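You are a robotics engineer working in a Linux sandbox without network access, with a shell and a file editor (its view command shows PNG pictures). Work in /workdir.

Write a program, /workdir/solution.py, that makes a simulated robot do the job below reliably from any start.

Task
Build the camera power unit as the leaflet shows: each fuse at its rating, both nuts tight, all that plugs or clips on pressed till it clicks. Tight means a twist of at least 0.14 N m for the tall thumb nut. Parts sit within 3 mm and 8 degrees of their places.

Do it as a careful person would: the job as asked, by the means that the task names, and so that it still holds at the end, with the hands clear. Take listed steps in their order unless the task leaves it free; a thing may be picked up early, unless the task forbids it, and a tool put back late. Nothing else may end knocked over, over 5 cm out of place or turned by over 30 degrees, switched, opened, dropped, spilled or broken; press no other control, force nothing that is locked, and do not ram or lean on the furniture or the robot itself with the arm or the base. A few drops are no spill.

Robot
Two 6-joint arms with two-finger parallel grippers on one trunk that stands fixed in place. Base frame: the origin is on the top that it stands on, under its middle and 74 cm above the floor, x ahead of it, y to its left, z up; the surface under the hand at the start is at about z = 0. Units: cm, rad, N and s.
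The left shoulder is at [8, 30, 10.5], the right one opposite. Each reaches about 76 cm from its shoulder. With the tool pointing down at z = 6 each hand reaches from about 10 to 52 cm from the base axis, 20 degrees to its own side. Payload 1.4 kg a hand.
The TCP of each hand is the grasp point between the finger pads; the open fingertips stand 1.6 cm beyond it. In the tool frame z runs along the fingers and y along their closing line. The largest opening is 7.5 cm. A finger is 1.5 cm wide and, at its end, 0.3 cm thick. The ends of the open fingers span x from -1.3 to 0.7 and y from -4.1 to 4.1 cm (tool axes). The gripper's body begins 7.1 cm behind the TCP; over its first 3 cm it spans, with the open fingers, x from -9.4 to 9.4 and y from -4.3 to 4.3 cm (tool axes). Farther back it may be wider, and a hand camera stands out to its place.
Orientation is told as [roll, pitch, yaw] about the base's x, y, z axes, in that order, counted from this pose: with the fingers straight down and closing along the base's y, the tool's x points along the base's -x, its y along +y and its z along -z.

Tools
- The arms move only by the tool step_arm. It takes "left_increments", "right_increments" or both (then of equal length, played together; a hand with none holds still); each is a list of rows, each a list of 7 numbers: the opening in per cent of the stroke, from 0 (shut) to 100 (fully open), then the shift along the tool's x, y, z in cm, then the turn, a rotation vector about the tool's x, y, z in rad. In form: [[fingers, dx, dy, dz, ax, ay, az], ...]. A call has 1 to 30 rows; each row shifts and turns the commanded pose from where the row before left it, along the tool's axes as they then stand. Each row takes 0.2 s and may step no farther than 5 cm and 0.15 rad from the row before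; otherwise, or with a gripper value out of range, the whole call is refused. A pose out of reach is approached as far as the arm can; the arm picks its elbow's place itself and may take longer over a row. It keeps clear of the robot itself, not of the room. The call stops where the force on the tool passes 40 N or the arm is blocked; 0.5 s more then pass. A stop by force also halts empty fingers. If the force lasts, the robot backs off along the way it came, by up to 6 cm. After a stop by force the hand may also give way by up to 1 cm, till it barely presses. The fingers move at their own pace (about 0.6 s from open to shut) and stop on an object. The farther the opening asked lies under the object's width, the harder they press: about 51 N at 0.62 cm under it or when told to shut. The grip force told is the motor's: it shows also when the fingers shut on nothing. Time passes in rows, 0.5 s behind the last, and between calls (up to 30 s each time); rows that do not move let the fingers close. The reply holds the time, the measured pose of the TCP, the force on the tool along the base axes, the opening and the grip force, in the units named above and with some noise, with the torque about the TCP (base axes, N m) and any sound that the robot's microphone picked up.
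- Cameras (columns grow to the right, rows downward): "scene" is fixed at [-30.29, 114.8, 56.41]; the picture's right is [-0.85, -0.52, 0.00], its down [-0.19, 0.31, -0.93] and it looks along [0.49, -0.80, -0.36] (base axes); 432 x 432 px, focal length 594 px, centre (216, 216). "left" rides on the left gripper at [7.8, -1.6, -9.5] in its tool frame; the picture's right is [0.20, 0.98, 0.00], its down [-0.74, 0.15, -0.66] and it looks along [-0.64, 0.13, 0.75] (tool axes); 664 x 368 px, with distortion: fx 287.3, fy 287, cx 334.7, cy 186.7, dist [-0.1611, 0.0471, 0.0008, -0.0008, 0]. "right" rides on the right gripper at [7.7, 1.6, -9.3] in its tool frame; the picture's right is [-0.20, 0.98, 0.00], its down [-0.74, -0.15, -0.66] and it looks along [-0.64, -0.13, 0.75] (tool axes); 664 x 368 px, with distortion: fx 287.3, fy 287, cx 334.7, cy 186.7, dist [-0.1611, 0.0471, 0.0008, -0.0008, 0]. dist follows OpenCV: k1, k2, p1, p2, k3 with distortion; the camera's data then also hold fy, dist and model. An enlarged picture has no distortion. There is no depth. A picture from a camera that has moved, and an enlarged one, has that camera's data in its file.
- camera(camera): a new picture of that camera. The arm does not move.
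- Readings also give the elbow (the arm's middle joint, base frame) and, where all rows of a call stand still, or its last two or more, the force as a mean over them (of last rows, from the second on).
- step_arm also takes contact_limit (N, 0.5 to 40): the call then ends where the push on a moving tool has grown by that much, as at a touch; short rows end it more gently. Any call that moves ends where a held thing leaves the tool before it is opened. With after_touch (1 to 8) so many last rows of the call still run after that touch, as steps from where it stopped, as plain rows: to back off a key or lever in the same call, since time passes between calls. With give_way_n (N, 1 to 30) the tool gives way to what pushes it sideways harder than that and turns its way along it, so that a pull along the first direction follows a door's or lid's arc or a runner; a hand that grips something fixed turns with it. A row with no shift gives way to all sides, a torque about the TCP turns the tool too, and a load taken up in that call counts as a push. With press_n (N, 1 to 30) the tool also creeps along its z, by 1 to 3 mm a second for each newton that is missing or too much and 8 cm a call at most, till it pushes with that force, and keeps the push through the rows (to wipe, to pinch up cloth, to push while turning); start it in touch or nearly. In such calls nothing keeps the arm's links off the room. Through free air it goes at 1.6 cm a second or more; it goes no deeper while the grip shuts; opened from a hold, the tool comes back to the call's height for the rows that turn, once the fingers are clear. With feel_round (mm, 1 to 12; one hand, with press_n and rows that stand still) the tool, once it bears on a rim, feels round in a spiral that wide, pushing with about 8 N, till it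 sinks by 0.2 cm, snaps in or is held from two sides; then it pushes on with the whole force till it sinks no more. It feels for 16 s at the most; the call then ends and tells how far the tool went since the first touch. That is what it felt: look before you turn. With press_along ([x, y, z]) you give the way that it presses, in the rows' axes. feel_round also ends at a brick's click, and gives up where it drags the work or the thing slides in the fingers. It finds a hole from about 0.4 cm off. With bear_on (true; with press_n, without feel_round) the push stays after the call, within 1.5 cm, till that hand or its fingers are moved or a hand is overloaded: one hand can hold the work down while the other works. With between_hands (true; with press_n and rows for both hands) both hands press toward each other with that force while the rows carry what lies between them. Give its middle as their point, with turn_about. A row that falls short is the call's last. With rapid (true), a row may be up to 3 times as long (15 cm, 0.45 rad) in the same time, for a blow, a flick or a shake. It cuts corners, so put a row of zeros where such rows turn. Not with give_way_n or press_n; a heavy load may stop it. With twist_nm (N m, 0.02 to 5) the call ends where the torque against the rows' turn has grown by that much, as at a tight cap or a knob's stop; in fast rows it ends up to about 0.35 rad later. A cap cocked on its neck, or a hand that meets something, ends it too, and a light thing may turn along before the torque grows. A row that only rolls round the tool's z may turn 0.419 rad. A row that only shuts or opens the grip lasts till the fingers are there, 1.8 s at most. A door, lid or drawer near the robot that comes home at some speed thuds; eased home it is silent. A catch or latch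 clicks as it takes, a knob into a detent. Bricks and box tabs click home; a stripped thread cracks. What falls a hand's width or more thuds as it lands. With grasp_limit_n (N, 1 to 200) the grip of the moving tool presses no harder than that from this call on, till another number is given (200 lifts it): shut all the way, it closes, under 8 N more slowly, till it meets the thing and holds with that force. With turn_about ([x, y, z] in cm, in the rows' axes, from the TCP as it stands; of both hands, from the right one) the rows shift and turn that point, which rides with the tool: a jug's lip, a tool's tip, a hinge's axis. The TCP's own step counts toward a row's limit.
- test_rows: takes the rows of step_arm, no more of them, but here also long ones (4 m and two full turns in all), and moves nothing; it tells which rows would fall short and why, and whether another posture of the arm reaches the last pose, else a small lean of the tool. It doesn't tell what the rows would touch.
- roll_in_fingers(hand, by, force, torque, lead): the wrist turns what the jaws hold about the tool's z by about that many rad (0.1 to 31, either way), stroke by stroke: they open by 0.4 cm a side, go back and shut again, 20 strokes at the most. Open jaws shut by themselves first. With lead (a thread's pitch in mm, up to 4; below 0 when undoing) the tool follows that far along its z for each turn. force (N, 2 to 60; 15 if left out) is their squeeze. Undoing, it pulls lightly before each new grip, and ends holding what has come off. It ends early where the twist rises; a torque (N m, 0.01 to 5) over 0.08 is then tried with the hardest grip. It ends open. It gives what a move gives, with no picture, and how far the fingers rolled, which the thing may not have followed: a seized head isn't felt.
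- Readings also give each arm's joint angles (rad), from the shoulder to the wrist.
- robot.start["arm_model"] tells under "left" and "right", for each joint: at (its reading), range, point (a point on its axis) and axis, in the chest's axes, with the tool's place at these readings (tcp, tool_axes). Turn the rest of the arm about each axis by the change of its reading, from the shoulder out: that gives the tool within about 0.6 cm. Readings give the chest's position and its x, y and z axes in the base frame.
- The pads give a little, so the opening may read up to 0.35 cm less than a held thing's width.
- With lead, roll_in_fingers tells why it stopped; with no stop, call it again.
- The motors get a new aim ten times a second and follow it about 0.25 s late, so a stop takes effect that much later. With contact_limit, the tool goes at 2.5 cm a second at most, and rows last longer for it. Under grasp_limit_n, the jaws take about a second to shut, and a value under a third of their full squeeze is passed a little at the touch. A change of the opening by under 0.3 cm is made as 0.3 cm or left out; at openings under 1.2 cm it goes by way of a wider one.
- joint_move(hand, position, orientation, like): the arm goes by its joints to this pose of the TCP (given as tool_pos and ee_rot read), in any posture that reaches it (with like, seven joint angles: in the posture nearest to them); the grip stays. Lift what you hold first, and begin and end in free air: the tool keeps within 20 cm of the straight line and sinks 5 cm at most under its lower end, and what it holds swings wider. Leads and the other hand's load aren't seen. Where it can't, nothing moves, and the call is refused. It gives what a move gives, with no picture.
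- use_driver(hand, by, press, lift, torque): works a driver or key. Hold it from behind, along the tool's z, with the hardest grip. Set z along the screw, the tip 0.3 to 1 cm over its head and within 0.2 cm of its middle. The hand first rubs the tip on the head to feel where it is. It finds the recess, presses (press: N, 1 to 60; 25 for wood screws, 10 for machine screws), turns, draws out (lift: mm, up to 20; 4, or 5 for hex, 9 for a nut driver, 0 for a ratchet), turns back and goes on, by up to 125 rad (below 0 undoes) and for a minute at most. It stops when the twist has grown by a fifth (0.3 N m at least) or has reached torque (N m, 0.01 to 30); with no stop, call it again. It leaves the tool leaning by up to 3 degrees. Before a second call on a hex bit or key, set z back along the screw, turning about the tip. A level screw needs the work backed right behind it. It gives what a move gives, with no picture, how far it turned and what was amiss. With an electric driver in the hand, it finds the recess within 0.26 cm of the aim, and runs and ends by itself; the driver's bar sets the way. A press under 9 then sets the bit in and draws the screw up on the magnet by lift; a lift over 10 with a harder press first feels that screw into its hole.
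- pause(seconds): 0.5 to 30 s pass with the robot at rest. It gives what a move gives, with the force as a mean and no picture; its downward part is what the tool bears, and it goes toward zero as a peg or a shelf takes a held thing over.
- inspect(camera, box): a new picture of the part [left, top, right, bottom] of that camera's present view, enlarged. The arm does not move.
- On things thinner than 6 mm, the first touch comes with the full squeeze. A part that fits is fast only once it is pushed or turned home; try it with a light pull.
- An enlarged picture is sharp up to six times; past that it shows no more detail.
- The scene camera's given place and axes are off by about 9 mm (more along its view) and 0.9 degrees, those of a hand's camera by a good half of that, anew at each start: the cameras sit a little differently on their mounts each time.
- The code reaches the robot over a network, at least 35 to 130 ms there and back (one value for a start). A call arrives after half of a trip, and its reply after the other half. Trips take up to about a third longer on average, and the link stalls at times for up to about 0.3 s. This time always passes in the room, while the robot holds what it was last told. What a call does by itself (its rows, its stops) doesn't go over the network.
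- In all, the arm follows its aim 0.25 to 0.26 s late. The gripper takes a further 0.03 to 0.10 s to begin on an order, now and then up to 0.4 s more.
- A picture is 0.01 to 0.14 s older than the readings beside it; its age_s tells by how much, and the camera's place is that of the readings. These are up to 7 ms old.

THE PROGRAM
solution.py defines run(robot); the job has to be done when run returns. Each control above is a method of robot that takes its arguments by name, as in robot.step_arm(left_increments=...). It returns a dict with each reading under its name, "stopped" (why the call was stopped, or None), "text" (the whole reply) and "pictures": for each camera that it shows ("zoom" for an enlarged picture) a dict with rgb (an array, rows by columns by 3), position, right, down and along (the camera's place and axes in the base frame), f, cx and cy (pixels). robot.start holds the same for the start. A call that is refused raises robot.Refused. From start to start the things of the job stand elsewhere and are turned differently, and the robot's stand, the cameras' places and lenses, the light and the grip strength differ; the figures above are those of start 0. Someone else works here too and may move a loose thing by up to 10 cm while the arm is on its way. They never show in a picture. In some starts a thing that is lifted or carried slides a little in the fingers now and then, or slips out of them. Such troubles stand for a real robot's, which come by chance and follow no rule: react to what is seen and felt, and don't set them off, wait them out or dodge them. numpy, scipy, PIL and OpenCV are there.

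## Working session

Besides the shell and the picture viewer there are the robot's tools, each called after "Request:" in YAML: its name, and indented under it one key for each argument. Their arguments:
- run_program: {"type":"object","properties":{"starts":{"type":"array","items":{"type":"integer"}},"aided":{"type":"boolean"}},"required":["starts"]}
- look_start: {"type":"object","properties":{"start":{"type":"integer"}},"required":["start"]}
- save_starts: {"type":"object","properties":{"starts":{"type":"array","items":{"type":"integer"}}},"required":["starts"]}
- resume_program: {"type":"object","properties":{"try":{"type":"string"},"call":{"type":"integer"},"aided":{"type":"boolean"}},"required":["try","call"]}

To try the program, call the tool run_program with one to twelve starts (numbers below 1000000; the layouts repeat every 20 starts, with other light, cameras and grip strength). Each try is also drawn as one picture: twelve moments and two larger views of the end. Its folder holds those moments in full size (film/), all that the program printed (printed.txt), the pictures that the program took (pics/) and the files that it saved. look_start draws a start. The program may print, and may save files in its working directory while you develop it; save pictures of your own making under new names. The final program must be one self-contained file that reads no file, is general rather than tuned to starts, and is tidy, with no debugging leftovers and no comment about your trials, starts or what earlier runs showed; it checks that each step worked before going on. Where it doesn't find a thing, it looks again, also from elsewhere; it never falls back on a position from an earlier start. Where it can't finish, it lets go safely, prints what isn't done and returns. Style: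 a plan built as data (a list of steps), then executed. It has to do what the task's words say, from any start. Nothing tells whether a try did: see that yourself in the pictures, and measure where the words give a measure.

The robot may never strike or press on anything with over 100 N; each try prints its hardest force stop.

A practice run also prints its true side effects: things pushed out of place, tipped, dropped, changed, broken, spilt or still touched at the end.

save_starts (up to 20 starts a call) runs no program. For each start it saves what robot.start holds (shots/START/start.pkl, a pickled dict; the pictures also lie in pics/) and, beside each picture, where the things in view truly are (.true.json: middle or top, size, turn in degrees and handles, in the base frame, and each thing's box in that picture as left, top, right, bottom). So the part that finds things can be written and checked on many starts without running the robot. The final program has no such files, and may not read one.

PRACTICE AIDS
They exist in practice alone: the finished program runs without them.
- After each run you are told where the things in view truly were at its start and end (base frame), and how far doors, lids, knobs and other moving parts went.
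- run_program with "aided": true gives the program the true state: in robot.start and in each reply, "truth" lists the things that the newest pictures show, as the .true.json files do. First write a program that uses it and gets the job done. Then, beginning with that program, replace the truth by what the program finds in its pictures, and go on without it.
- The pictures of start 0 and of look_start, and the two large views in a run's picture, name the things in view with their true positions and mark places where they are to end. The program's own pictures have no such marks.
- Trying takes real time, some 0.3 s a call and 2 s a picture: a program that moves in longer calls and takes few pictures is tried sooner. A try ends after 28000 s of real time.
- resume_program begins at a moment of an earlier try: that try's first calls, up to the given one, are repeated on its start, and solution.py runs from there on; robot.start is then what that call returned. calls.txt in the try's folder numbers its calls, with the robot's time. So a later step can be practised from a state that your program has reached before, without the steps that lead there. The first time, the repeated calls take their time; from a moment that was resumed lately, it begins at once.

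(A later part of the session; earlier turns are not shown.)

Request:
run_program:
  starts: [7,20,41,62,83,104]

```text
start 7: the program ran to its end; ended at 166 s after 98 calls; force stops 0; side effects: none; picture: runs/016_start7/film.png
truly, at the start (base frame, cm): supply module middle [50.1, 31.2, 2.3], turned 12.0 degrees; standby block battery middle [48.0, -18.8, 3.5], turned -17.0 degrees; purple blade fuse middle [33.1, 25.2, 1.2], turned 120.0 degrees; terminal block middle [32.9, 32.8, 1.5], turned 163.0 degrees; red blade fuse middle [38.3, 35.8, 1.2], turned -58.0 degrees; terminal block middle [20.4, 14.9, 0.6], turned 160.0 degrees; grey blade fuse middle [33.0, 21.6, 1.2], turned 22.0 degrees; terminal block middle [16.2, 27.2, 0.6], turned -49.0 degrees; orange blade fuse middle [36.0, 30.5, 1.9], turned -90.0 degrees; terminal block middle [50.1, 15.0, 1.5], turned 41.0 degrees; fuse guard middle [27.7, -32.4, 1.6], turned 86.0 degrees; plug-in relay middle [31.6, -16.2, 2.0], turned 102.0 degrees; round buzzer middle [32.2, -35.4, 1.0], turned -4.0 degrees; tamper contact middle [42.8, -29.9, 1.5], turned 9.0 degrees; tall thumb nut middle [49.0, 20.0, 2.9], turned -90.0 degrees; tall thumb nut middle [41.5, 22.4, 1.8], turned 57.0 degrees
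truly, at the end (base frame, cm): supply module middle [50.1, 31.2, 2.3], turned 12.0 degrees; standby block battery middle [48.0, -18.8, 3.5], turned -17.0 degrees; purple blade fuse middle [33.1, 25.2, 1.2], turned 120.0 degrees; terminal block middle [32.9, 32.8, 1.5], turned 163.0 degrees; red blade fuse middle [38.3, 35.8, 1.2], turned -58.0 degrees; terminal block middle [20.4, 14.9, 0.6], turned 160.0 degrees; grey blade fuse middle [33.0, 21.6, 1.2], turned 22.0 degrees; terminal block middle [16.2, 27.2, 0.6], turned -49.0 degrees; orange blade fuse middle [36.0, 30.5, 1.9], turned -90.0 degrees; terminal block middle [50.1, 15.0, 1.5], turned 41.0 degrees; fuse guard middle [27.7, -32.4, 1.6], turned 86.0 degrees; plug-in relay middle [31.6, -16.2, 2.0], turned 102.0 degrees; tamper contact middle [42.8, -29.9, 1.5], turned 9.0 degrees; tall thumb nut middle [49.0, 20.0, 2.9], turned -90.0 degrees; tall thumb nut middle [41.5, 22.4, 1.8], turned 57.0 degrees; battery clip middle [49.3, -33.2, 2.1], turned -142.0 degrees
int [0.275 0.064 0.076] [0.536 0.078 0.084]
db [0.112 0.141 0.12 ] [0.183 0.206 0.145]
dither [0.13  0.119 0.115] [0.249 0.196 0.165]
dither2 [0.126 0.068 0.051] [0.158 0.113 0.092]
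int [0.164 0.135 0.134] [0.226 0.291 0.245]
db [0.117 0.137 0.133] [0.144 0.221 0.252]
dither [0.152 0.161 0.133] [0.215 0.207 0.19 ]
dither2 [0.128 0.131 0.107] [0.185 0.183 0.161]
1798662058.1245146 1798662197.4391127

start 20: the program ran to its end; ended at 172 s after 98 calls; force stops 0; side effects: none; picture: runs/016_start20/film.png
truly, at the start (base frame, cm): supply module middle [46.3, 36.8, 2.3], turned 122.0 degrees; standby block battery middle [45.5, -12.0, 3.5], turned -90.0 degrees; purple blade fuse middle [36.0, 31.0, 1.9], turned -90.0 degrees; terminal block middle [20.1, 19.7, 0.6], turned -124.0 degrees; red blade fuse middle [32.3, 50.0, 0.3], turned -19.0 degrees; terminal block middle [24.3, 16.5, 1.2], turned -94.0 degrees; grey blade fuse middle [34.1, 24.6, 1.2], turned -95.0 degrees; terminal block middle [20.6, 32.9, 0.6], turned -81.0 degrees; orange blade fuse middle [33.4, 38.0, 1.2], turned 143.0 degrees; terminal block middle [30.0, 26.5, 2.2], turned -90.0 degrees; fuse guard middle [31.0, -14.4, 1.6], turned -90.0 degrees; plug-in relay middle [49.5, 3.3, 2.0], turned -52.0 degrees; round buzzer middle [42.8, -22.7, 1.9], turned 136.0 degrees; tamper contact middle [28.6, -27.0, 1.5], turned 114.0 degrees; tall thumb nut middle [48.8, 21.6, 1.8], turned -82.0 degrees; tall thumb nut middle [43.0, 25.0, 2.9], turned -90.0 degrees
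truly, at the end (base frame, cm): supply module middle [46.3, 36.8, 2.3], turned 122.0 degrees; standby block battery middle [45.5, -12.0, 3.5], turned -90.0 degrees; purple blade fuse middle [36.0, 31.0, 1.9], turned -90.0 degrees; terminal block middle [20.1, 19.7, 0.6], turned -124.0 degrees; red blade fuse middle [32.3, 50.0, 0.3], turned -19.0 degrees; terminal block middle [24.3, 16.5, 1.2], turned -94.0 degrees; grey blade fuse middle [34.1, 24.6, 1.2], turned -95.0 degrees; terminal block middle [20.6, 32.9, 0.6], turned -81.0 degrees; orange blade fuse middle [33.4, 38.0, 1.2], turned 143.0 degrees; terminal block middle [30.0, 26.5, 2.2], turned -90.0 degrees; fuse guard middle [31.0, -14.4, 1.6], turned -90.0 degrees; plug-in relay middle [49.5, 3.3, 2.0], turned -52.0 degrees; round buzzer middle [42.8, -22.7, 1.9], turned 136.0 degrees; tamper contact middle [28.6, -27.0, 1.5], turned 114.0 degrees; tall thumb nut middle [48.8, 21.6, 1.8], turned -82.0 degrees; tall thumb nut middle [43.0, 25.0, 2.9], turned -90.0 degrees
int [0.267 0.112 0.113] [0.36  0.2   0.184]
db [0.078 0.127 0.113] [0.084 0.204 0.156]
dither [0.123 0.105 0.16 ] [0.151 0.147 0.21 ]
dither2 [0.102 0.12  0.136] [0.16  0.167 0.193]
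int [0.172 0.144 0.204] [0.234 0.223 0.269]
db [0.119 0.158 0.113] [0.245 0.185 0.192]
dither [0.167 0.151 0.136] [0.226 0.222 0.197]
dither2 [0.147 0.159 0.148] [0.262 0.196 0.18 ]
1798662065.0335486 1798662207.2458553

start 41: the program ran to its end; ended at 165 s after 98 calls; force stops 0; side effects: none; picture: runs/016_start41/film.png
truly, at the start (base frame, cm): supply module middle [46.9, 26.9, 2.3], turned 28.0 degrees; standby block battery middle [45.5, -22.0, 3.5], turned -90.0 degrees; terminal block middle [31.9, 39.8, 0.6], turned -141.0 degrees; red blade fuse middle [38.2, 26.1, 1.2], turned 51.0 degrees; terminal block middle [17.0, 12.5, 0.6], turned -27.0 degrees; grey blade fuse middle [39.4, 15.0, 1.2], turned -23.0 degrees; terminal block middle [20.4, 3.7, 0.6], turned 69.0 degrees; fuse guard middle [42.4, -36.1, 1.6], turned 107.0 degrees; plug-in relay middle [35.0, -24.1, 2.0], turned 177.0 degrees; round buzzer middle [29.4, -25.7, 1.9], turned -75.0 degrees; tamper contact middle [31.6, -41.5, 0.6], turned 26.0 degrees; tall thumb nut middle [47.4, 11.9, 1.8], turned 109.0 degrees; tall thumb nut middle [43.0, 15.0, 2.9], turned -90.0 degrees; battery clip middle [52.3, -38.2, 1.8], turned 142.0 degrees; orange t-shirt middle [46.1, 46.9, 4.6], its own corners (two of the hem, then the upper outer ends) [[50.5, 56.8, 0.2], [48.5, 53.5, 0.1], [42.1, 56.5, 3.0], [43.6, 56.6, 0.4]], the middle of its top edge [43.9, 41.0, 7.8], 12% lying open; blue job board middle [39.0, -2.0, 1.1], turned -90.0 degrees
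truly, at the end (base frame, cm): supply module middle [46.9, 26.9, 2.3], turned 28.0 degrees; standby block battery middle [45.5, -22.0, 3.5], turned -90.0 degrees; terminal block middle [31.9, 39.8, 0.6], turned -141.0 degrees; red blade fuse middle [38.2, 26.1, 1.2], turned 51.0 degrees; terminal block middle [17.0, 12.5, 0.6], turned -27.0 degrees; grey blade fuse middle [39.4, 15.0, 1.2], turned -23.0 degrees; terminal block middle [20.4, 3.7, 0.6], turned 69.0 degrees; fuse guard middle [42.4, -36.1, 1.6], turned 107.0 degrees; plug-in relay middle [35.0, -24.1, 2.0], turned 177.0 degrees; round buzzer middle [29.4, -25.7, 1.9], turned -75.0 degrees; tamper contact middle [31.6, -41.5, 0.6], turned 26.0 degrees; tall thumb nut middle [47.4, 11.9, 1.8], turned 109.0 degrees; tall thumb nut middle [43.0, 15.0, 2.9], turned -90.0 degrees; battery clip middle [52.3, -38.2, 1.8], turned 142.0 degrees; blue job board middle [39.0, -2.0, 1.1], turned -90.0 degrees; power unit chassis middle [36.5, -2.0, 2.1], turned -90.0 degrees
int [0.221 0.081 0.053] [0.423 0.1   0.074]
db [0.097 0.1   0.126] [0.123 0.149 0.154]
dither [0.105 0.101 0.134] [0.158 0.128 0.193]
dither2 [0.18  0.126 0.094] [0.203 0.241 0.113]
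int [0.178 0.074 0.096] [0.244 0.105 0.124]
db [0.134 0.112 0.11 ] [0.166 0.212 0.156]
dither [0.132 0.125 0.066] [0.193 0.21  0.094]
dither2 [0.106 0.16  0.104] [0.167 0.262 0.196]
1798662083.5666325 1798662222.4440317

start 62: the program ran to its end; ended at 171 s after 98 calls; force stops 0; side effects: none; picture: runs/016_start62/film.png
truly, at the start (base frame, cm): supply module middle [38.6, 27.8, 2.3], turned 178.0 degrees; standby block battery middle [40.5, -17.0, 3.5], turned -90.0 degrees; purple blade fuse middle [27.3, 25.9, 1.2], turned 18.0 degrees; red blade fuse middle [31.0, 35.0, 1.9], turned -90.0 degrees; grey blade fuse middle [31.8, 19.1, 1.2], turned 39.0 degrees; terminal block middle [17.2, 8.6, 0.6], turned -158.0 degrees; orange blade fuse middle [31.0, 30.5, 1.9], turned -90.0 degrees; fuse guard middle [24.7, -27.2, 1.6], turned -80.0 degrees; plug-in relay middle [30.5, -15.5, 3.0], turned -90.0 degrees; round buzzer middle [33.7, -27.4, 1.9], turned 34.0 degrees; tamper contact middle [37.9, -21.7, 1.5], turned 0.0 degrees; tall thumb nut middle [43.8, 9.5, 1.8], turned -62.0 degrees; tall thumb nut middle [38.0, 20.0, 2.9], turned -90.0 degrees; battery clip middle [45.8, -28.7, 2.1], turned 26.0 degrees; orange t-shirt middle [41.1, 51.9, 4.6], its own corners (two of the hem, then the upper outer ends) [[45.5, 61.8, 0.2], [43.5, 58.5, 0.1], [37.1, 61.5, 3.0], [38.6, 61.6, 0.4]], the middle of its top edge [38.9, 46.0, 7.8], 12% lying open; blue job board middle [34.0, 3.0, 1.1], turned -90.0 degrees
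truly, at the end (base frame, cm): supply module middle [38.6, 27.8, 2.3], turned 178.0 degrees; standby block battery middle [40.5, -17.0, 3.5], turned -90.0 degrees; purple blade fuse middle [27.3, 25.9, 1.2], turned 18.0 degrees; red blade fuse middle [31.0, 35.0, 1.9], turned -90.0 degrees; grey blade fuse middle [31.8, 19.1, 1.2], turned 39.0 degrees; terminal block middle [17.2, 8.6, 0.6], turned -158.0 degrees; orange blade fuse middle [31.0, 30.5, 1.9], turned -90.0 degrees; terminal block middle [43.8, -0.8, 1.5], turned -123.0 degrees; fuse guard middle [24.7, -27.2, 1.6], turned -80.0 degrees; plug-in relay middle [30.5, -15.5, 3.0], turned -90.0 degrees; round buzzer middle [33.7, -27.4, 1.9], turned 34.0 degrees; tall thumb nut middle [43.8, 9.5, 1.8], turned -62.0 degrees; tall thumb nut middle [38.0, 20.0, 2.9], turned -90.0 degrees; battery clip middle [45.8, -28.7, 2.1], turned 26.0 degrees; blue job board middle [34.0, 3.0, 1.1], turned -90.0 degrees; orange t-shirt middle [41.1, 51.9, 4.6], its own corners (two of the hem, then the upper outer ends) [[45.5, 61.8, 0.2], [43.5, 58.5, 0.1], [37.1, 61.5, 3.0], [38.6, 61.6, 0.4]], the middle of its top edge [38.9, 46.0, 7.8], 12% lying open
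int [0.267 0.127 0.141] [0.485 0.178 0.265]
db [0.186 0.14  0.139] [0.319 0.275 0.221]
dither [0.128 0.179 0.135] [0.197 0.309 0.275]
dither2 [0.116 0.156 0.148] [0.19  0.197 0.209]
int [0.119 0.12  0.102] [0.185 0.139 0.16 ]
db [0.166 0.125 0.101] [0.263 0.185 0.205]
dither [0.099 0.178 0.207] [0.158 0.266 0.313]
dither2 [0.096 0.157 0.163] [0.135 0.203 0.211]
1798662064.6503692 1798662209.7313356

start 83: the program ran to its end; ended at 163 s after 98 calls; force stops 0; side effects: none; picture: runs/016_start83/film.png
truly, at the start (base frame, cm): supply module middle [53.4, 26.7, 2.2], turned -172.0 degrees; standby block battery middle [45.5, -22.0, 3.5], turned -90.0 degrees; purple blade fuse middle [26.3, 19.0, 1.2], turned -45.0 degrees; terminal block middle [13.3, 13.9, 0.6], turned 120.0 degrees; red blade fuse middle [37.4, 36.8, 0.3], turned -177.0 degrees; terminal block middle [18.5, 12.8, 0.6], turned 155.0 degrees; grey blade fuse middle [36.0, 16.5, 1.9], turned -90.0 degrees; terminal block middle [38.4, 22.0, 1.5], turned 101.0 degrees; orange blade fuse middle [27.7, 25.0, 1.2], turned -24.0 degrees; terminal block middle [48.5, 3.9, 1.5], turned 154.0 degrees; fuse guard middle [42.4, -37.8, 1.6], turned -161.0 degrees; plug-in relay middle [35.5, -20.5, 3.0], turned -90.0 degrees; round buzzer middle [42.2, -32.0, 1.9], turned -112.0 degrees; tamper contact middle [29.7, -44.0, 0.6], turned -25.0 degrees; tall thumb nut middle [49.0, 15.0, 2.9], turned -90.0 degrees; tall thumb nut middle [41.6, 15.9, 1.8], turned 28.0 degrees
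truly, at the end (base frame, cm): supply module middle [53.4, 26.7, 2.2], turned -172.0 degrees; standby block battery middle [45.5, -22.0, 3.5], turned -90.0 degrees; purple blade fuse middle [26.3, 19.0, 1.2], turned -45.0 degrees; terminal block middle [13.3, 13.9, 0.6], turned 120.0 degrees; red blade fuse middle [37.4, 36.8, 0.3], turned -177.0 degrees; terminal block middle [18.5, 12.8, 0.6], turned 155.0 degrees; grey blade fuse middle [36.0, 16.5, 1.9], turned -90.0 degrees; terminal block middle [38.4, 22.0, 1.5], turned 101.0 degrees; orange blade fuse middle [27.7, 25.0, 1.2], turned -24.0 degrees; terminal block middle [48.5, 3.9, 1.5], turned 154.0 degrees; fuse guard middle [42.4, -37.8, 1.6], turned -161.0 degrees; plug-in relay middle [35.5, -20.5, 3.0], turned -90.0 degrees; tamper contact middle [29.7, -44.0, 0.6], turned -25.0 degrees; tall thumb nut middle [49.0, 15.0, 2.9], turned -90.0 degrees; tall thumb nut middle [41.6, 15.9, 1.8], turned 28.0 degrees; battery clip middle [48.9, -29.6, 2.1], turned 105.0 degrees
int [0.266 0.145 0.124] [0.435 0.236 0.217]
db [0.142 0.106 0.096] [0.17  0.115 0.155]
dither [0.106 0.121 0.081] [0.126 0.167 0.14 ]
dither2 [0.129 0.064 0.109] [0.17  0.088 0.144]
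int [0.289 0.151 0.188] [0.394 0.195 0.348]
db [0.114 0.115 0.126] [0.223 0.216 0.205]
dither [0.209 0.198 0.122] [0.27  0.21  0.152]
dither2 [0.144 0.219 0.2  ] [0.196 0.279 0.325]
1798662080.5623105 1798662216.1065595

start 104: the program ran to its end; ended at 170 s after 98 calls; force stops 0; side effects: none; picture: runs/016_start104/film.png
truly, at the start (base frame, cm): supply module middle [48.1, 23.0, 2.3], turned -178.0 degrees; standby block battery middle [45.5, -22.0, 3.5], turned -90.0 degrees; purple blade fuse middle [36.0, 21.0, 1.9], turned -90.0 degrees; terminal block middle [20.0, 6.3, 0.6], turned -133.0 degrees; red blade fuse middle [36.9, 32.4, 1.2], turned -82.0 degrees; terminal block middle [18.5, 10.9, 0.6], turned -7.0 degrees; grey blade fuse middle [32.5, 13.3, 1.2], turned 158.0 degrees; terminal block middle [24.4, 23.8, 0.9], turned 81.0 degrees; orange blade fuse middle [36.0, 25.5, 1.9], turned -90.0 degrees; terminal block middle [46.1, 16.0, 1.5], turned -27.0 degrees; fuse guard middle [29.0, -27.5, 2.4], turned -90.0 degrees; plug-in relay middle [31.2, -18.3, 2.0], turned -85.0 degrees; round buzzer middle [41.6, -30.3, 1.9], turned 35.0 degrees; tamper contact middle [41.7, -43.8, 0.6], turned -93.0 degrees; tall thumb nut middle [49.8, 6.4, 1.8], turned 13.0 degrees; tall thumb nut middle [39.4, 17.7, 1.8], turned -87.0 degrees
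truly, at the end (base frame, cm): supply module middle [48.1, 23.0, 2.3], turned -178.0 degrees; standby block battery middle [45.5, -22.0, 3.5], turned -90.0 degrees; purple blade fuse middle [36.0, 21.0, 1.9], turned -90.0 degrees; terminal block middle [20.0, 6.3, 0.6], turned -133.0 degrees; red blade fuse middle [36.9, 32.4, 1.2], turned -82.0 degrees; terminal block middle [18.5, 10.9, 0.6], turned -7.0 degrees; grey blade fuse middle [32.5, 13.3, 1.2], turned 158.0 degrees; terminal block middle [24.4, 23.8, 0.9], turned 81.0 degrees; orange blade fuse middle [36.0, 25.5, 1.9], turned -90.0 degrees; terminal block middle [46.1, 16.0, 1.5], turned -27.0 degrees; fuse guard middle [29.0, -27.5, 2.4], turned -90.0 degrees; plug-in relay middle [31.2, -18.3, 2.0], turned -85.0 degrees; round buzzer middle [41.6, -30.3, 1.9], turned 35.0 degrees; tamper contact middle [41.7, -43.8, 0.6], turned -93.0 degrees; tall thumb nut middle [49.8, 6.4, 1.8], turned 13.0 degrees; tall thumb nut middle [39.4, 17.7, 1.8], turned -87.0 degrees
int [0.239 0.089 0.079] [0.282 0.162 0.164]
db [0.101 0.116 0.101] [0.139 0.168 0.116]
dither [0.199 0.076 0.142] [0.216 0.087 0.236]
dither2 [0.133 0.101 0.12 ] [0.151 0.186 0.206]
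int [0.221 0.168 0.136] [0.376 0.256 0.199]
db [0.131 0.191 0.147] [0.175 0.222 0.228]
dither [0.18  0.157 0.109] [0.264 0.214 0.173]
dither2 [0.174 0.138 0.134] [0.303 0.241 0.169]
1798662065.4597058 1798662208.7781866
```

```bash
cd /workdir; ls; wc -l src/*.py dev/*.py
```

```text
dev
pics
runs
shots
solution.py
src
start0
v
   126 src/a_geom.py
   170 src/b_solid.py
    89 src/c_bench.py
    75 src/c_parts.py
   201 src/d_vision.py
   151 src/d_vision2.py
   116 src/e_arm.py
   267 src/f_move.py
   177 src/g_scene.py
   179 src/h_grasp.py
   156 src/i_look.py
   151 src/j_hands.py
    22 dev/armerr.py
    14 dev/armfit.py
     6 dev/build.py
    37 dev/cal_bench.py
    34 dev/cal_chassis.py
    26 dev/cal_chassis2.py
    29 dev/cal_chassis3.py
    26 dev/cal_finger.py
    42 dev/cal_parts.py
    49 dev/ex.py
    36 dev/kin.py
    59 dev/models.py
    14 dev/mont.py
    12 dev/poses.py
    11 dev/show.py
     5 dev/sol.py
    12 dev/t1.py
    24 dev/t2.py
    36 dev/t3.py
    88 dev/t_collect.py
    18 dev/t_find.py
    13 dev/t_fric.py
    11 dev/t_fric2.py
    29 dev/t_plan.py
    28 dev/t_rec.py
    15 dev/t_run.py
   117 dev/tools.py
  2671 total
```

```bash
cd /workdir; cat src/a_geom.py src/b_solid.py src/c_bench.py src/c_parts.py
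```

```text
import functools
import itertools
import math

import cv2
import numpy as np
from scipy.optimize import least_squares, linear_sum_assignment
from scipy.spatial import ConvexHull
from scipy.spatial.transform import Rotation

# ======================================================================== poses
# A pose is a 4 x 4 matrix; lengths are in cm.

EYE = np.eye(4)
X, Y, Z = np.eye(3)
TOOL_DOWN = np.diag([-1.0, 1.0, -1.0])
GOLDEN = math.pi * (3 - math.sqrt(5))
RANDOM = np.random.default_rng(1)


def pose(turn=None, at=(0, 0, 0)):
    m = np.eye(4)
    if turn is not None:
        m[:3, :3] = turn
    m[:3, 3] = at
    return m


def shift(*at):
    return pose(None, at if len(at) == 3 else at[0])


def rot(vector):
    return cv2.Rodrigues(np.asarray(vector, float))[0]


def rotvec(turn):
    v = np.array([turn[2, 1] - turn[1, 2], turn[0, 2] - turn[2, 0], turn[1, 0] - turn[0, 1]]) / 2
    sine, cosine = math.sqrt(v @ v), (turn[0, 0] + turn[1, 1] + turn[2, 2] - 1) / 2
    if cosine < -0.9:
        return Rotation.from_matrix(turn[:3, :3]).as_rotvec()
    return v if sine < 1e-9 else v * (math.atan2(sine, cosine) / sine)


def spin(vector):
    return pose(rot(vector))


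def inv(m):
    return pose(m[:3, :3].T, -m[:3, :3].T @ m[:3, 3])


def apply(m, points):
    return np.asarray(points, float) @ m[:3, :3].T + m[:3, 3]


def unit(v):
    v = np.asarray(v, float)
    return v / np.maximum(np.linalg.norm(v, axis=-1, keepdims=True), 1e-12)


def norm(v):
    return float(np.linalg.norm(v))


def nudged(m, step):
    """The pose m, shifted and turned along its own axes."""
    return m @ pose(rot(step[3:]), step[:3])


def step_between(a, b):
    d = inv(a) @ b
    return np.r_[d[:3, 3], rotvec(d)]


def tool_turn(roll, pitch, yaw):
    return rot(Z * yaw) @ rot(Y * pitch) @ rot(X * roll) @ TOOL_DOWN


def turn_onto(a, b):
    """The least turn that brings the direction a onto b."""
    axis = np.cross(a, b)
    if norm(axis) < 1e-9:
        return np.eye(3) if a @ b > 0 else rot(unit(np.cross(a, [0.8, 0.6, 0.01])) * math.pi)
    return rot(unit(axis) * math.atan2(norm(axis), a @ b))


def angle(a, b):
    return math.acos(np.clip(unit(a) @ unit(b), -1, 1))


def adjoint(m):
    """Turns a small step along the axes of the pose m into one along the axes that m is given in."""
    a = np.zeros((6, 6))
    a[:3, :3] = a[3:, 3:] = m[:3, :3]
    a[:3, 3:] = np.cross(m[:3, 3], m[:3, :3].T).T
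    return a


def poses(turns, places):
    m = np.zeros((*np.shape(places)[:-1], 4, 4))
    m[..., :3, :3], m[..., :3, 3], m[..., 3, 3] = turns, places, 1
    return m


def carried(many, points):
    """The points as each of many poses places them."""
    return points @ np.swapaxes(many[..., :3, :3], -1, -2) + many[..., None, :3, 3]


def small_steps(m):
    """Shift and turn of poses that are close to the identity."""
    turn = [m[..., 2, 1] - m[..., 1, 2], m[..., 0, 2] - m[..., 2, 0], m[..., 1, 0] - m[..., 0, 1]]
    return np.concatenate([m[..., :3, 3], np.stack(turn, -1) / 2], -1)


def between(a, b, count):
    """Poses on the straight way from a to b, without a."""
    step = step_between(a, b)
    return np.array([nudged(a, step * (i + 1) / count) for i in range(count)])


def spiral(count):
    """Directions spread evenly over the sphere."""
    z, bearing = 1 - (2 * np.arange(count) + 1) / count, GOLDEN * np.arange(count)
    return np.c_[np.sqrt(1 - z * z) * np.cos(bearing), np.sqrt(1 - z * z) * np.sin(bearing), z]
# ======================================================================== solids
# Things are modelled as unions of coloured convex pieces.


class Piece:
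    """A convex solid: its corners, the planes of its faces and its edges."""

    def __init__(self, corners, colour, solid=True, rounding=0.0):
        self.corners, self.colour = np.asarray(corners, float), np.array(colour, float)
        self.solid, self.rounding = solid, rounding
        hull = ConvexHull(self.corners)
        planes, face = [], []
        for equation in hull.equations:
            same = [i for i, p in enumerate(planes) if np.abs(p - equation).max() < 1e-5]
            face.append(same[0] if same else len(planes))
            if not same:
                planes.append(equation)
        self.planes = np.array(planes)
        self.edges = [(*np.delete(hull.simplices[i], k), face[i], face[j])
                      for i, around in enumerate(hull.neighbors) for k, j in enumerate(around)
                      if i < j and face[i] != face[j]]
        self.low, self.high = self.corners.min(0), self.corners.max(0)


class Body:
    def __init__(self, pieces):
        self.pieces = pieces
        self.corners = np.vstack([p.corners for p in pieces if p.solid])
        self.low, self.high = self.corners.min(0), self.corners.max(0)
        self.middle, self.radius = (self.low + self.high) / 2, norm(self.high - self.low) / 2
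        self.centres = np.array([(p.low + p.high) / 2 for p in pieces])
        self.radii = np.array([norm(p.high - p.low) / 2 for p in pieces])
        self.ends = np.array([(p.corners[a], p.corners[b]) for p in pieces for a, b, _, _ in p.edges])
        self.sides = np.array([(p.planes[f], p.planes[g]) for p in pieces for _, _, f, g in p.edges])
        self.owner = np.array([i for i, p in enumerate(pieces) for _ in p.edges])
        self.bend = (self.sides[:, 0, :3] * self.sides[:, 1, :3]).sum(1)
        self.rounding = np.array([p.rounding for p in pieces])[self.owner] * (self.bend < 0.85)

    def cast(self, origin, rays):
        """For unit rays from one origin: distance, normal and colour of the first hit."""
        reach, normal, colour = np.full(len(rays), np.inf), np.zeros((len(rays), 3)), np.zeros((len(rays), 3))
        to = self.centres - origin
        cone = np.sqrt(np.maximum((to * to).sum(1) - self.radii ** 2, 0))
        near = (to @ rays.T > cone[:, None]) | (cone == 0)[:, None]
        for i in np.flatnonzero(near.any(1)):
            piece, idx = self.pieces[i], np.flatnonzero(near[i])
            slope = piece.planes[:, :3] @ rays[idx].T
            slope[slope == 0] = 1e-12
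            t = -(piece.planes[:, :3] @ origin + piece.planes[:, 3])[:, None] / slope
            entering = np.where(slope < 0, t, -np.inf)
            enter, leave = entering.max(0), np.where(slope > 0, t, np.inf).min(0)
            hit = (enter < leave) & (enter > 0) & (enter < reach[idx])
            idx = idx[hit]
            reach[idx], colour[idx] = enter[hit], piece.colour
            normal[idx] = piece.planes[entering[:, hit].argmax(0), :3]
        return reach, normal, colour

    def clearance(self, points, limit=3.0):
        """Roughly how far each point is from the body; below 0 inside it."""
        gap = np.full(len(points), limit)
        low, high = points.min(0) - limit, points.max(0) + limit
        for piece in self.pieces:
            if piece.solid and (piece.high > low).all() and (piece.low < high).all():
                gap = np.minimum(gap, (piece.planes[:, :3] @ points.T + piece.planes[:, 3:]).max(0))
        return gap

    def outline(self, pace):
        """Points along all edges, about pace apart."""
        solid = self.ends[[self.pieces[i].solid for i in self.owner]]
        points = np.vstack([np.linspace(a, b, int(norm(b - a) / pace) + 2) for a, b in solid])
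        order = np.argsort(-np.linalg.norm(points - self.middle, axis=1))
        return points[order][np.unique(np.rint(points[order] / pace * 1.5), axis=0, return_index=True)[1]]


def cast(scene, origin, rays):
    """Ray casting in a list of (body, pose); also tells which of them each ray hits."""
    reach, which = np.full(len(rays), np.inf), np.full(len(rays), -1)
    normal, colour = np.zeros((len(rays), 3)), np.zeros((len(rays), 3))
    for i, (body, at) in enumerate(scene):
        r, n, c = body.cast(apply(inv(at), origin), rays @ at[:3, :3])
        hit = r < reach
        reach[hit], normal[hit], colour[hit], which[hit] = r[hit], n[hit] @ at[:3, :3].T, c[hit], i
    return reach, normal, colour, which


def rect(dx, dy, x=0.0, y=0.0):
    return np.array([(-1, -1), (1, -1), (1, 1), (-1, 1)]) * (dx / 2, dy / 2) + (x, y)


def ring(radius, x=0.0, y=0.0, n=20):
    a = (np.arange(n) + 0.5) * 2 * math.pi / n
    return np.c_[np.cos(a), np.sin(a)] * radius * 2 / (1 + math.cos(math.pi / n)) + (x, y)


def loft(colour, *levels, rounding=0.0):
    """The convex solid through outlines, each given with its height."""
    return Piece(np.vstack([np.c_[outline, np.full(len(outline), z)] for outline, z in levels]), colour, True, rounding)


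def prism(colour, outline, z0, z1, rounding=0.0):
    return loft(colour, (outline, z0), (outline, z1), rounding=rounding)


def patch(colour, outline, axis, level):
    """A printed mark on a face; the outline is in the two other axes."""
    return Piece(np.vstack([np.insert(outline, axis, level + d, 1) for d in (-0.004, 0.004)]), colour, False)


def walls(colour, outer, inner, z0, z1, lead=0.0):
    """A tube between two outlines with as many corners, its mouth bevelled by lead."""
    pieces, middle = [], inner.mean(0)
    for i in range(len(outer)):
        side = [i - 1, i]
        if len(inner) == 4:
            mouth = inner + lead * np.sign(inner - middle)
        else:
            mouth = inner + lead * unit(inner - middle)
        levels = [(np.vstack([outer[side], inner[side]]), z0), (inner[side], z1 - lead),
                  (np.vstack([outer[side], mouth[side]]), z1)]
        pieces.append(loft(colour, *levels))
    return pieces


class Relief:
    """Heights over the bench, also widened by several margins, to test points for collisions."""

    CELL, CORNER, SHAPE = 0.1, np.array([-55.0, -70.0]), (1000, 1400)
    MARGINS = np.array([0, 0.1, 0.2, 0.3, 0.5, 0.8, 1.2, 1.8, 4.5])

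    def __init__(self, scene, below=None):
        self.heights = np.zeros((len(self.MARGINS), *self.SHAPE), np.float16) if below is None else below.heights.copy()
        for body, at in scene:
            self.add(body, at)

    def cells(self, points):
        return np.clip((points[..., :2] - self.CORNER) / self.CELL + 0.5, 0, np.array(self.SHAPE) - 1).astype(int)

    def add(self, body, at):
        corners = apply(at, body.corners)
        low, high = self.cells(corners.min(0) - self.MARGINS[-1]), self.cells(corners.max(0) + self.MARGINS[-1]) + 1
        top = np.zeros(high - low, np.float32)
        for piece in (p for p in body.pieces if p.solid):
            corners = apply(at, piece.corners)
            a, b = self.cells(corners.min(0)), self.cells(corners.max(0)) + 1
            x, y = (self.CORNER[k] + self.CELL * np.arange(a[k], b[k]) for k in (0, 1))
            upper, lower = np.full(b - a, corners[:, 2].max()), np.full(b - a, -np.inf)
            for nx, ny, nz, d in piece.planes @ inv(at):
                z = (0.4 * self.CELL * math.hypot(nx, ny) - d - nx * x[:, None] - ny * y) / (nz or 1e-9)
                upper, lower = (np.minimum(upper, z), lower) if nz >= 0 else (upper, np.maximum(lower, z))
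            window = top[a[0] - low[0]:b[0] - low[0], a[1] - low[1]:b[1] - low[1]]
            np.maximum(window, np.where(upper >= lower, upper, 0), out=window)
        grown = 0
        for heights, margin in zip(self.heights, self.MARGINS):
            while grown < round(margin / self.CELL):
                top = cv2.dilate(top, cv2.getStructuringElement((cv2.MORPH_CROSS, cv2.MORPH_RECT)[grown % 2], (3, 3)))
                grown += 1
            window = heights[low[0]:high[0], low[1]:high[1]]
            window[:] = np.maximum(window, top)

    def height(self, points, level=0):
        cells = self.cells(points)
        return self.heights[level, cells[..., 0], cells[..., 1]].astype(np.float32)

    def clear(self, points, level):
        """Whether all points along the last axis keep the margin of their level; downward, half of it does."""
        return (points[..., 2] - self.height(points, level) >= self.MARGINS[level] / 2).all(-1)

    def in_sight(self, eyes, points):
        way = unit(eyes - points)[..., None, :] * np.geomspace(0.6, 14, 14)[:, None]
        return self.clear(points[..., None, :] + way, 0)
# ======================================================================== the bench
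# Everything is given in the frame of the chassis: under its middle, on the table, x away from the robot.

BLACK, DARK, STEEL, WHITE = (80, 80, 85), (85, 85, 90), (225, 225, 228), (245, 245, 245)
GREEN, PCB_GREEN, BOARD_BLUE, WOOD = (80, 200, 100), (55, 125, 75), (85, 120, 170), (200, 160, 115)
TABLE_GREY, SHIRT = (215, 215, 215), (200, 105, 60)
BOARD_TOP, FLOOR_TOP, PCB_TOP, WALL_TOP = 0.9, 1.5, 2.1, 3.3
FUSE_X, TERMINAL_X, ROW_Y = -2.0, -5.8, (10.2, 6.8, 3.4, 0.0)
STUDS, STUD_TOP = ((5.8, 10.8), (5.8, 0.6)), 2.7
HOLDER_Y = (18.5, 23.0, 27.5, 32.0)


def socket(colour, x, y, outer, inner, z0, z1, lead=0.09):
    return walls(colour, rect(*outer, x, y), rect(*inner, x, y), z0, z1, lead)


def stud(x, y, radius, z0, z1):
    foot, tip = ring(radius, x, y, 12), ring(radius - 0.08, x, y, 12)
    return loft((200, 200, 205), (foot, z0), (foot, z1 - 0.12), (tip, z1))


def chassis_pieces():
    pieces = [prism(STEEL, outline, BOARD_TOP, WALL_TOP - 0.01, 0.06) for side in (1, -1)
              for outline in (rect(0.395, 25.99, side * 8.3), rect(16.99, 0.395, 0, side * 12.8))]
    pieces += [prism(STEEL, rect(16.2, 25.2), BOARD_TOP, FLOOR_TOP),
               prism(PCB_GREEN, rect(8.39, 17.61, -3.795, 3.3), FLOOR_TOP, PCB_TOP + 0.01)]
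    for y in ROW_Y:
        pieces += socket(BLACK, FUSE_X, y, (0.807, 2.147), (0.2, 1.545), PCB_TOP, 3.293)
        pieces += socket(GREEN, TERMINAL_X, y, (1.267, 1.989), (0.86, 1.58), PCB_TOP, 3.0)
    pieces += socket(BLACK, -5.5, -3.8, (2.884, 2.286), (2.28, 1.68), PCB_TOP, 2.897)
    pieces += socket(BLACK, 5.0, -4.0, (1.485, 2.483), (0.88, 1.88), FLOOR_TOP, 2.393)
    pieces += socket(BLACK, 0.0, -9.4, (10.633, 5.232), (9.86, 4.46), FLOOR_TOP, 2.495)
    pieces += walls(WHITE, ring(0.806, -1.4, -3.8, 14), ring(0.434, -1.4, -3.8, 14), PCB_TOP, 2.895, 0.09)
    return pieces + [stud(x, y, 0.247, FLOOR_TOP, STUD_TOP) for x, y in STUDS]


def board_pieces():
    """The job board under the chassis, with the holders for the parts."""
    pieces = [prism(WOOD, rect(26.97, 71.98, 2.5), 0, BOARD_TOP, 0.1),
              prism(BOARD_BLUE, rect(26.18, 71.19, 2.5), 0.8, BOARD_TOP + 0.02)]
    holders = [(x, y, size, top) for y in HOLDER_Y
               for x, size, top in ((-0.5, (1.246, 2.593), 1.635), (-6.5, (1.909, 2.626), 1.793))]
    holders += [(-1, -18.5, (3.338, 2.728), 1.585), (-1, -25, (1.925, 1.925), 1.695), (-1, -31.5, (1.922, 2.921), 1.695)]
    for x, y, size, top in holders:
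        pieces += socket(BLACK, x, y, size, np.subtract(size, 1.01), BOARD_TOP, top, 0.001)
    return pieces + [stud(x, 17, 0.215, BOARD_TOP, 2.1) for x in (6.5, 12.5)]


CHASSIS, BENCH = Body(chassis_pieces()), Body(chassis_pieces() + board_pieces())
TABLE = Body([prism(TABLE_GREY, rect(75, 110, -8, 0), -3, 0)])
TRUNK = Body([prism(DARK, ring(7, n=12), 0, 60)] + [piece for y in (30, -30) for piece in (
    prism(DARK, rect(7.8, 20.8, 5.8, y), 0, 1), prism(DARK, ring(5.2, 6, y, 8), 0, 14))])
SHIRT_FOOT = np.array([(-3.5, 47), (-2.5, 44), (3, 40), (9, 39), (19, 39.5), (22, 58), (8, 63), (-1, 57)])
SCENERY = Body([loft(WHITE, (rect(17, 43, 26.5, 0), 0), (rect(6, 43, 30, 0), 27)), prism(WHITE, rect(8, 130, 34), 0, 30),
                loft(SHIRT, (SHIRT_FOOT, 0), (SHIRT_FOOT, 6), (0.75 * SHIRT_FOOT + (2.6, 12.6), 14.3))])


# ======================================================================== the hand
# In the tool frame; gap is the distance between the pads.


# height, back, front, inner face, outer face at the back and at the front
FINGER = ((1.6, -0.53, 0.7, 0.04, 0.33, 0.33), (-1.16, -2.5, 0.9, 0.04, 0.3, 0.69), (-4.5, -4.9, 1.0, 0.26, 0.6, 2.0),
          (-5.6, -9.6, 1.0, 0.3, 2.6, 2.5), (-6.9, -9.6, 1.0, 0.3, 2.6, 2.6))
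PALM = [prism(DARK, rect(10.2, 8.6, -4.3), -9.2, -6.6), prism(DARK, ring(2.9, -4.4, 0, 8), -19.5, -9.2),
        prism(DARK, rect(2.2, 4, -8), -11.6, -9.2)]
CAMERA_MOUNT = [loft(DARK, (rect(0.8, 6, 8.4), -12.6), (rect(3.4, 6, 8.4), -10.8), (rect(0.8, 6, 8.4), -9.1)),
                prism(DARK, rect(9, 3, 3), -12.6, -10.6)]


def finger_pieces(gap, sections=FINGER):
    def level(side, z, back, front, inner, outer_back, outer_front):
        return np.c_[[front, back, back, front], side * (gap / 2 + np.array([inner, inner, outer_back, outer_front]))], z

    return [loft(DARK, level(side, *a), level(side, *b)) for side in (1, -1) for a, b in zip(sections, sections[1:])]


@functools.lru_cache(None)
def hand(gap, with_camera=True):
    return Body(finger_pieces(gap) + PALM + (CAMERA_MOUNT if with_camera else []))


PALM_POINTS = Body(PALM + CAMERA_MOUNT).outline(1.5)
FINGER_POINTS = np.vstack([Body(finger_pieces(2.0, FINGER[:2])).outline(0.45), Body(finger_pieces(2.0, FINGER[1:])).outline(1.0)])
HAND_LEVELS = np.r_[np.digitize(-FINGER_POINTS[:, 2], [-0.3, 1.3, 3]) + 1, np.full(len(PALM_POINTS), 5)]


def hand_points(gap):
    return np.vstack([FINGER_POINTS + np.sign(FINGER_POINTS[:, 1:2]) * Y * (gap / 2 - 1), PALM_POINTS])
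# ======================================================================== the parts
# Each is given as it stands in the unit: x away from the robot, z up from the face that it rests on there.

BRASS, YELLOW, LEMON, BLUE, RED = (170, 130, 40), (240, 200, 47), (250, 235, 90), (75, 132, 232), (212, 65, 60)
ORANGE, PURPLE, GREY, INK, ZINC = (240, 145, 80), (142, 80, 215), (150, 154, 162), (66, 66, 70), (200, 200, 205)
TILTS = np.array([rot(Z * yaw) @ turn_onto(up, Z) for up in spiral(100) for yaw in np.arange(24) * math.pi / 12])


class Kind:
    """A kind of part.

    grips: boxes (x, y, z from, z to) with the axes that the fingers may close along;
    rests, perches: its directions that point up when it lies steadily, or just lies;
    turns: how often it repeats in a turn about its z;
    holders: where it can be stood on the job board; entry: how far it sinks from first touch to its seat.
    """

    def __init__(self, pieces, grips, rests, perches=(), turns=1, holders=(), entry=0.0, squeeze=40, threaded=False):
        self.body, self.entry, self.squeeze, self.threaded = Body(pieces), entry, squeeze, threaded
        self.grips = [(np.array([-x / 2, -y / 2, z0]), np.array([x / 2, y / 2, z1]), axis)
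                      for (x, y, z0, z1), axes in grips for axis in axes]
        self.rests, self.steady = np.array([turn_onto(unit(up), Z) for up in (*rests, *perches)]), len(rests)
        self.alike = np.array([spin(Z * 2 * math.pi * k / turns) for k in range(turns)])
        self.holders = [shift(at) @ spin(Z * yaw) for at in holders for yaw in (0, math.pi)[:1 + (turns == 1)]]
        self.points = self.body.outline(0.4)


def plug(colour, dx, dy, key, length):
    def outline(x, y, cut):
        return np.array([(x, y), (x, -y), (cut - x, -y), (-x, cut - y), (-x, y - cut), (cut - x, y)])

    full, tip = outline(dx / 2, dy / 2, key), outline(dx / 2 - 0.087, dy / 2 - 0.087, key - 0.05)
    return loft(colour, (full, 0), (full, 0.12 - length), (tip, -length))


def fuse(colour):
    blades = [loft(STEEL, (rect(0.14, 0.53, 0, y), 0), (rect(0.14, 0.53, 0, y), -0.56), (rect(0.04, 0.46, 0, y), -0.68))
              for y in (0.47, -0.47)]
    return Kind([prism(colour, rect(0.5, 1.84), 0, 1.04, 0.06), prism(colour, rect(0.555, 1.9), 1.04, 1.24, 0.05), *blades],
                [((0.52, 1.87, 0, 1.24), (0, 1))], (X, -X), (), 2, [(-0.5, y, 1.635) for y in HOLDER_Y], 0.68)


FUSES = {2: fuse(GREY), 3: fuse(PURPLE), 5: fuse(ORANGE), 10: fuse(RED)}
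MODULE = Kind([prism(ZINC, rect(5.09, 7.88), 0, 2.8, 0.08), patch(LEMON, rect(1.607, 6.78, -1.264), 2, 2.8),
               *(piece for side in (1, -1) for piece in (prism(ZINC, rect(1.77, 2.02, 1.22, side * 4.95), 0, 0.2),
                                                         patch(INK, ring(0.305, 1.2, side * 5.1, 12), 2, 0.2)))],
              [((5.09, 3, 0.4, 2.8), (0,))], (Z,), entry=STUD_TOP - FLOOR_TOP, squeeze=45)
NUT = Kind([prism(BRASS, ring(1.083, n=24), 2.72, 3.9, 0.08), prism(BRASS, ring(0.586), 0, 2.72, 0.04),
            patch(INK, ring(0.33, n=12), 2, 0)],
           [((2.166, 0.3, 2.72, 3.9), (0,))], (-Z,), ((1, 0, 0.183), Z), 24, [(x, 17, BOARD_TOP) for x in (6.5, 12.5)], 1.0,
           threaded=True)
RELAY = Kind([prism(BLUE, rect(2.744, 2.075), 0.5, 3.41, 0.08), prism(INK, rect(2.8, 2.143), 0, 0.5, 0.04),
              plug(INK, 2.22, 1.625, 0.415, 0.6), patch(ORANGE, rect(0.504, 1.218, -0.914), 2, 3.41)],
             [((2.75, 2.08, 0.6, 3.41), (0, 1))], (X, -X, Y, -Y, -Z), (Z,), 1, [(-1, -18.5, 1.585)], 0.6)
BUZZER = Kind([prism(INK, ring(1.05, n=24), 0, 1.304, 0.1), patch(GREY, ring(0.205, n=12), 2, 1.304),
               loft(ZINC, (ring(0.397), 0), (ring(0.397), -0.64), (ring(0.318), -0.725))],
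              [((2.1, 0.3, 0, 1.3), (0,))], (-Z,), (X, Z), 24, [(-1, -25, 1.695)], 0.72)
TAMPER = Kind([prism(RED, rect(1.193, 2.8), 0, 1.5, 0.08), prism(STEEL, rect(0.408, 2.2, 0, -0.206), 1.5, 1.613),
               plug(INK, 0.818, 1.829, 0.328, 0.708)],
              [((1.193, 2.8, 0, 1.5), (0, 1))], (X, -X), (Y, -Y, Z), 1, [(-1, -31.5, 1.695)], 0.7)
GUARD = Kind([prism(YELLOW, rect(1.47, 13), 2.57, 2.87, 0.05), *walls(YELLOW, rect(1.47, 13), rect(0.95, 12.45), 0, 2.57, 0.001)],
             [((1.47, 12, 0, 2.87), (0, 2))], (X, -X, Z), (-Z,), 2, entry=2.43)
TERMINAL = Kind([prism(GREEN, rect(1.24, 1.64), 0, 1.5, 0.07), plug(GREEN, 0.793, 1.504, 0.311, 0.796),
                 *(patch(INK, rect(0.495, 0.336, 0.084, y), 2, 1.5) for y in (-0.502, 0, 0.502)),
                 *(patch(INK, ring(0.17, y, 0.65, 8), 0, -0.62) for y in (-0.502, 0, 0.502))],
                [((1.24, 1.64, 0, 1.5), (0, 1))], (X, -X, Y, -Y), (Z, -Z), 1, [(-6.5, y, 1.793) for y in HOLDER_Y], 0.8)
BATTERY = Kind([prism(BLACK, rect(9.7, 4.265), 0, 5.173, 0.1),
                *(patch(colour, rect(0.884, 0.884, 3.9, y), 2, 5.173) for colour, y in ((RED, 1.24), (ZINC, -1.24))),
                *(patch(colour, rect(8.09, z1 - z0, 0, (z0 + z1) / 2), 1, y) for y in (2.133, -2.133)
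                  for colour, z0, z1 in ((WHITE, 0.871, 3.587), ((60, 95, 200), 3.587, 4.455)))],
               [((3, 4.265, 2, 5.173), (1,))], (Z,), (Y, -Y), entry=1.0, squeeze=200)
CLIP = Kind([prism(WHITE, rect(2.36, 5.1), 0, 0.424, 0.08),
             *(loft(WHITE, (rect(2.4, 0.36, 0, side * 2.385), 0), (rect(2.4, 0.36, 0, side * 2.385), -4.08),
                    (rect(2.4, 0.235, 0, side * 2.447), -4.3)) for side in (1, -1))],
            [((2.4, 5.13, -1.8, 0.424), (1,))], (X, -X), (Y, -Y, Z, -Z), 2, entry=4.3)
```

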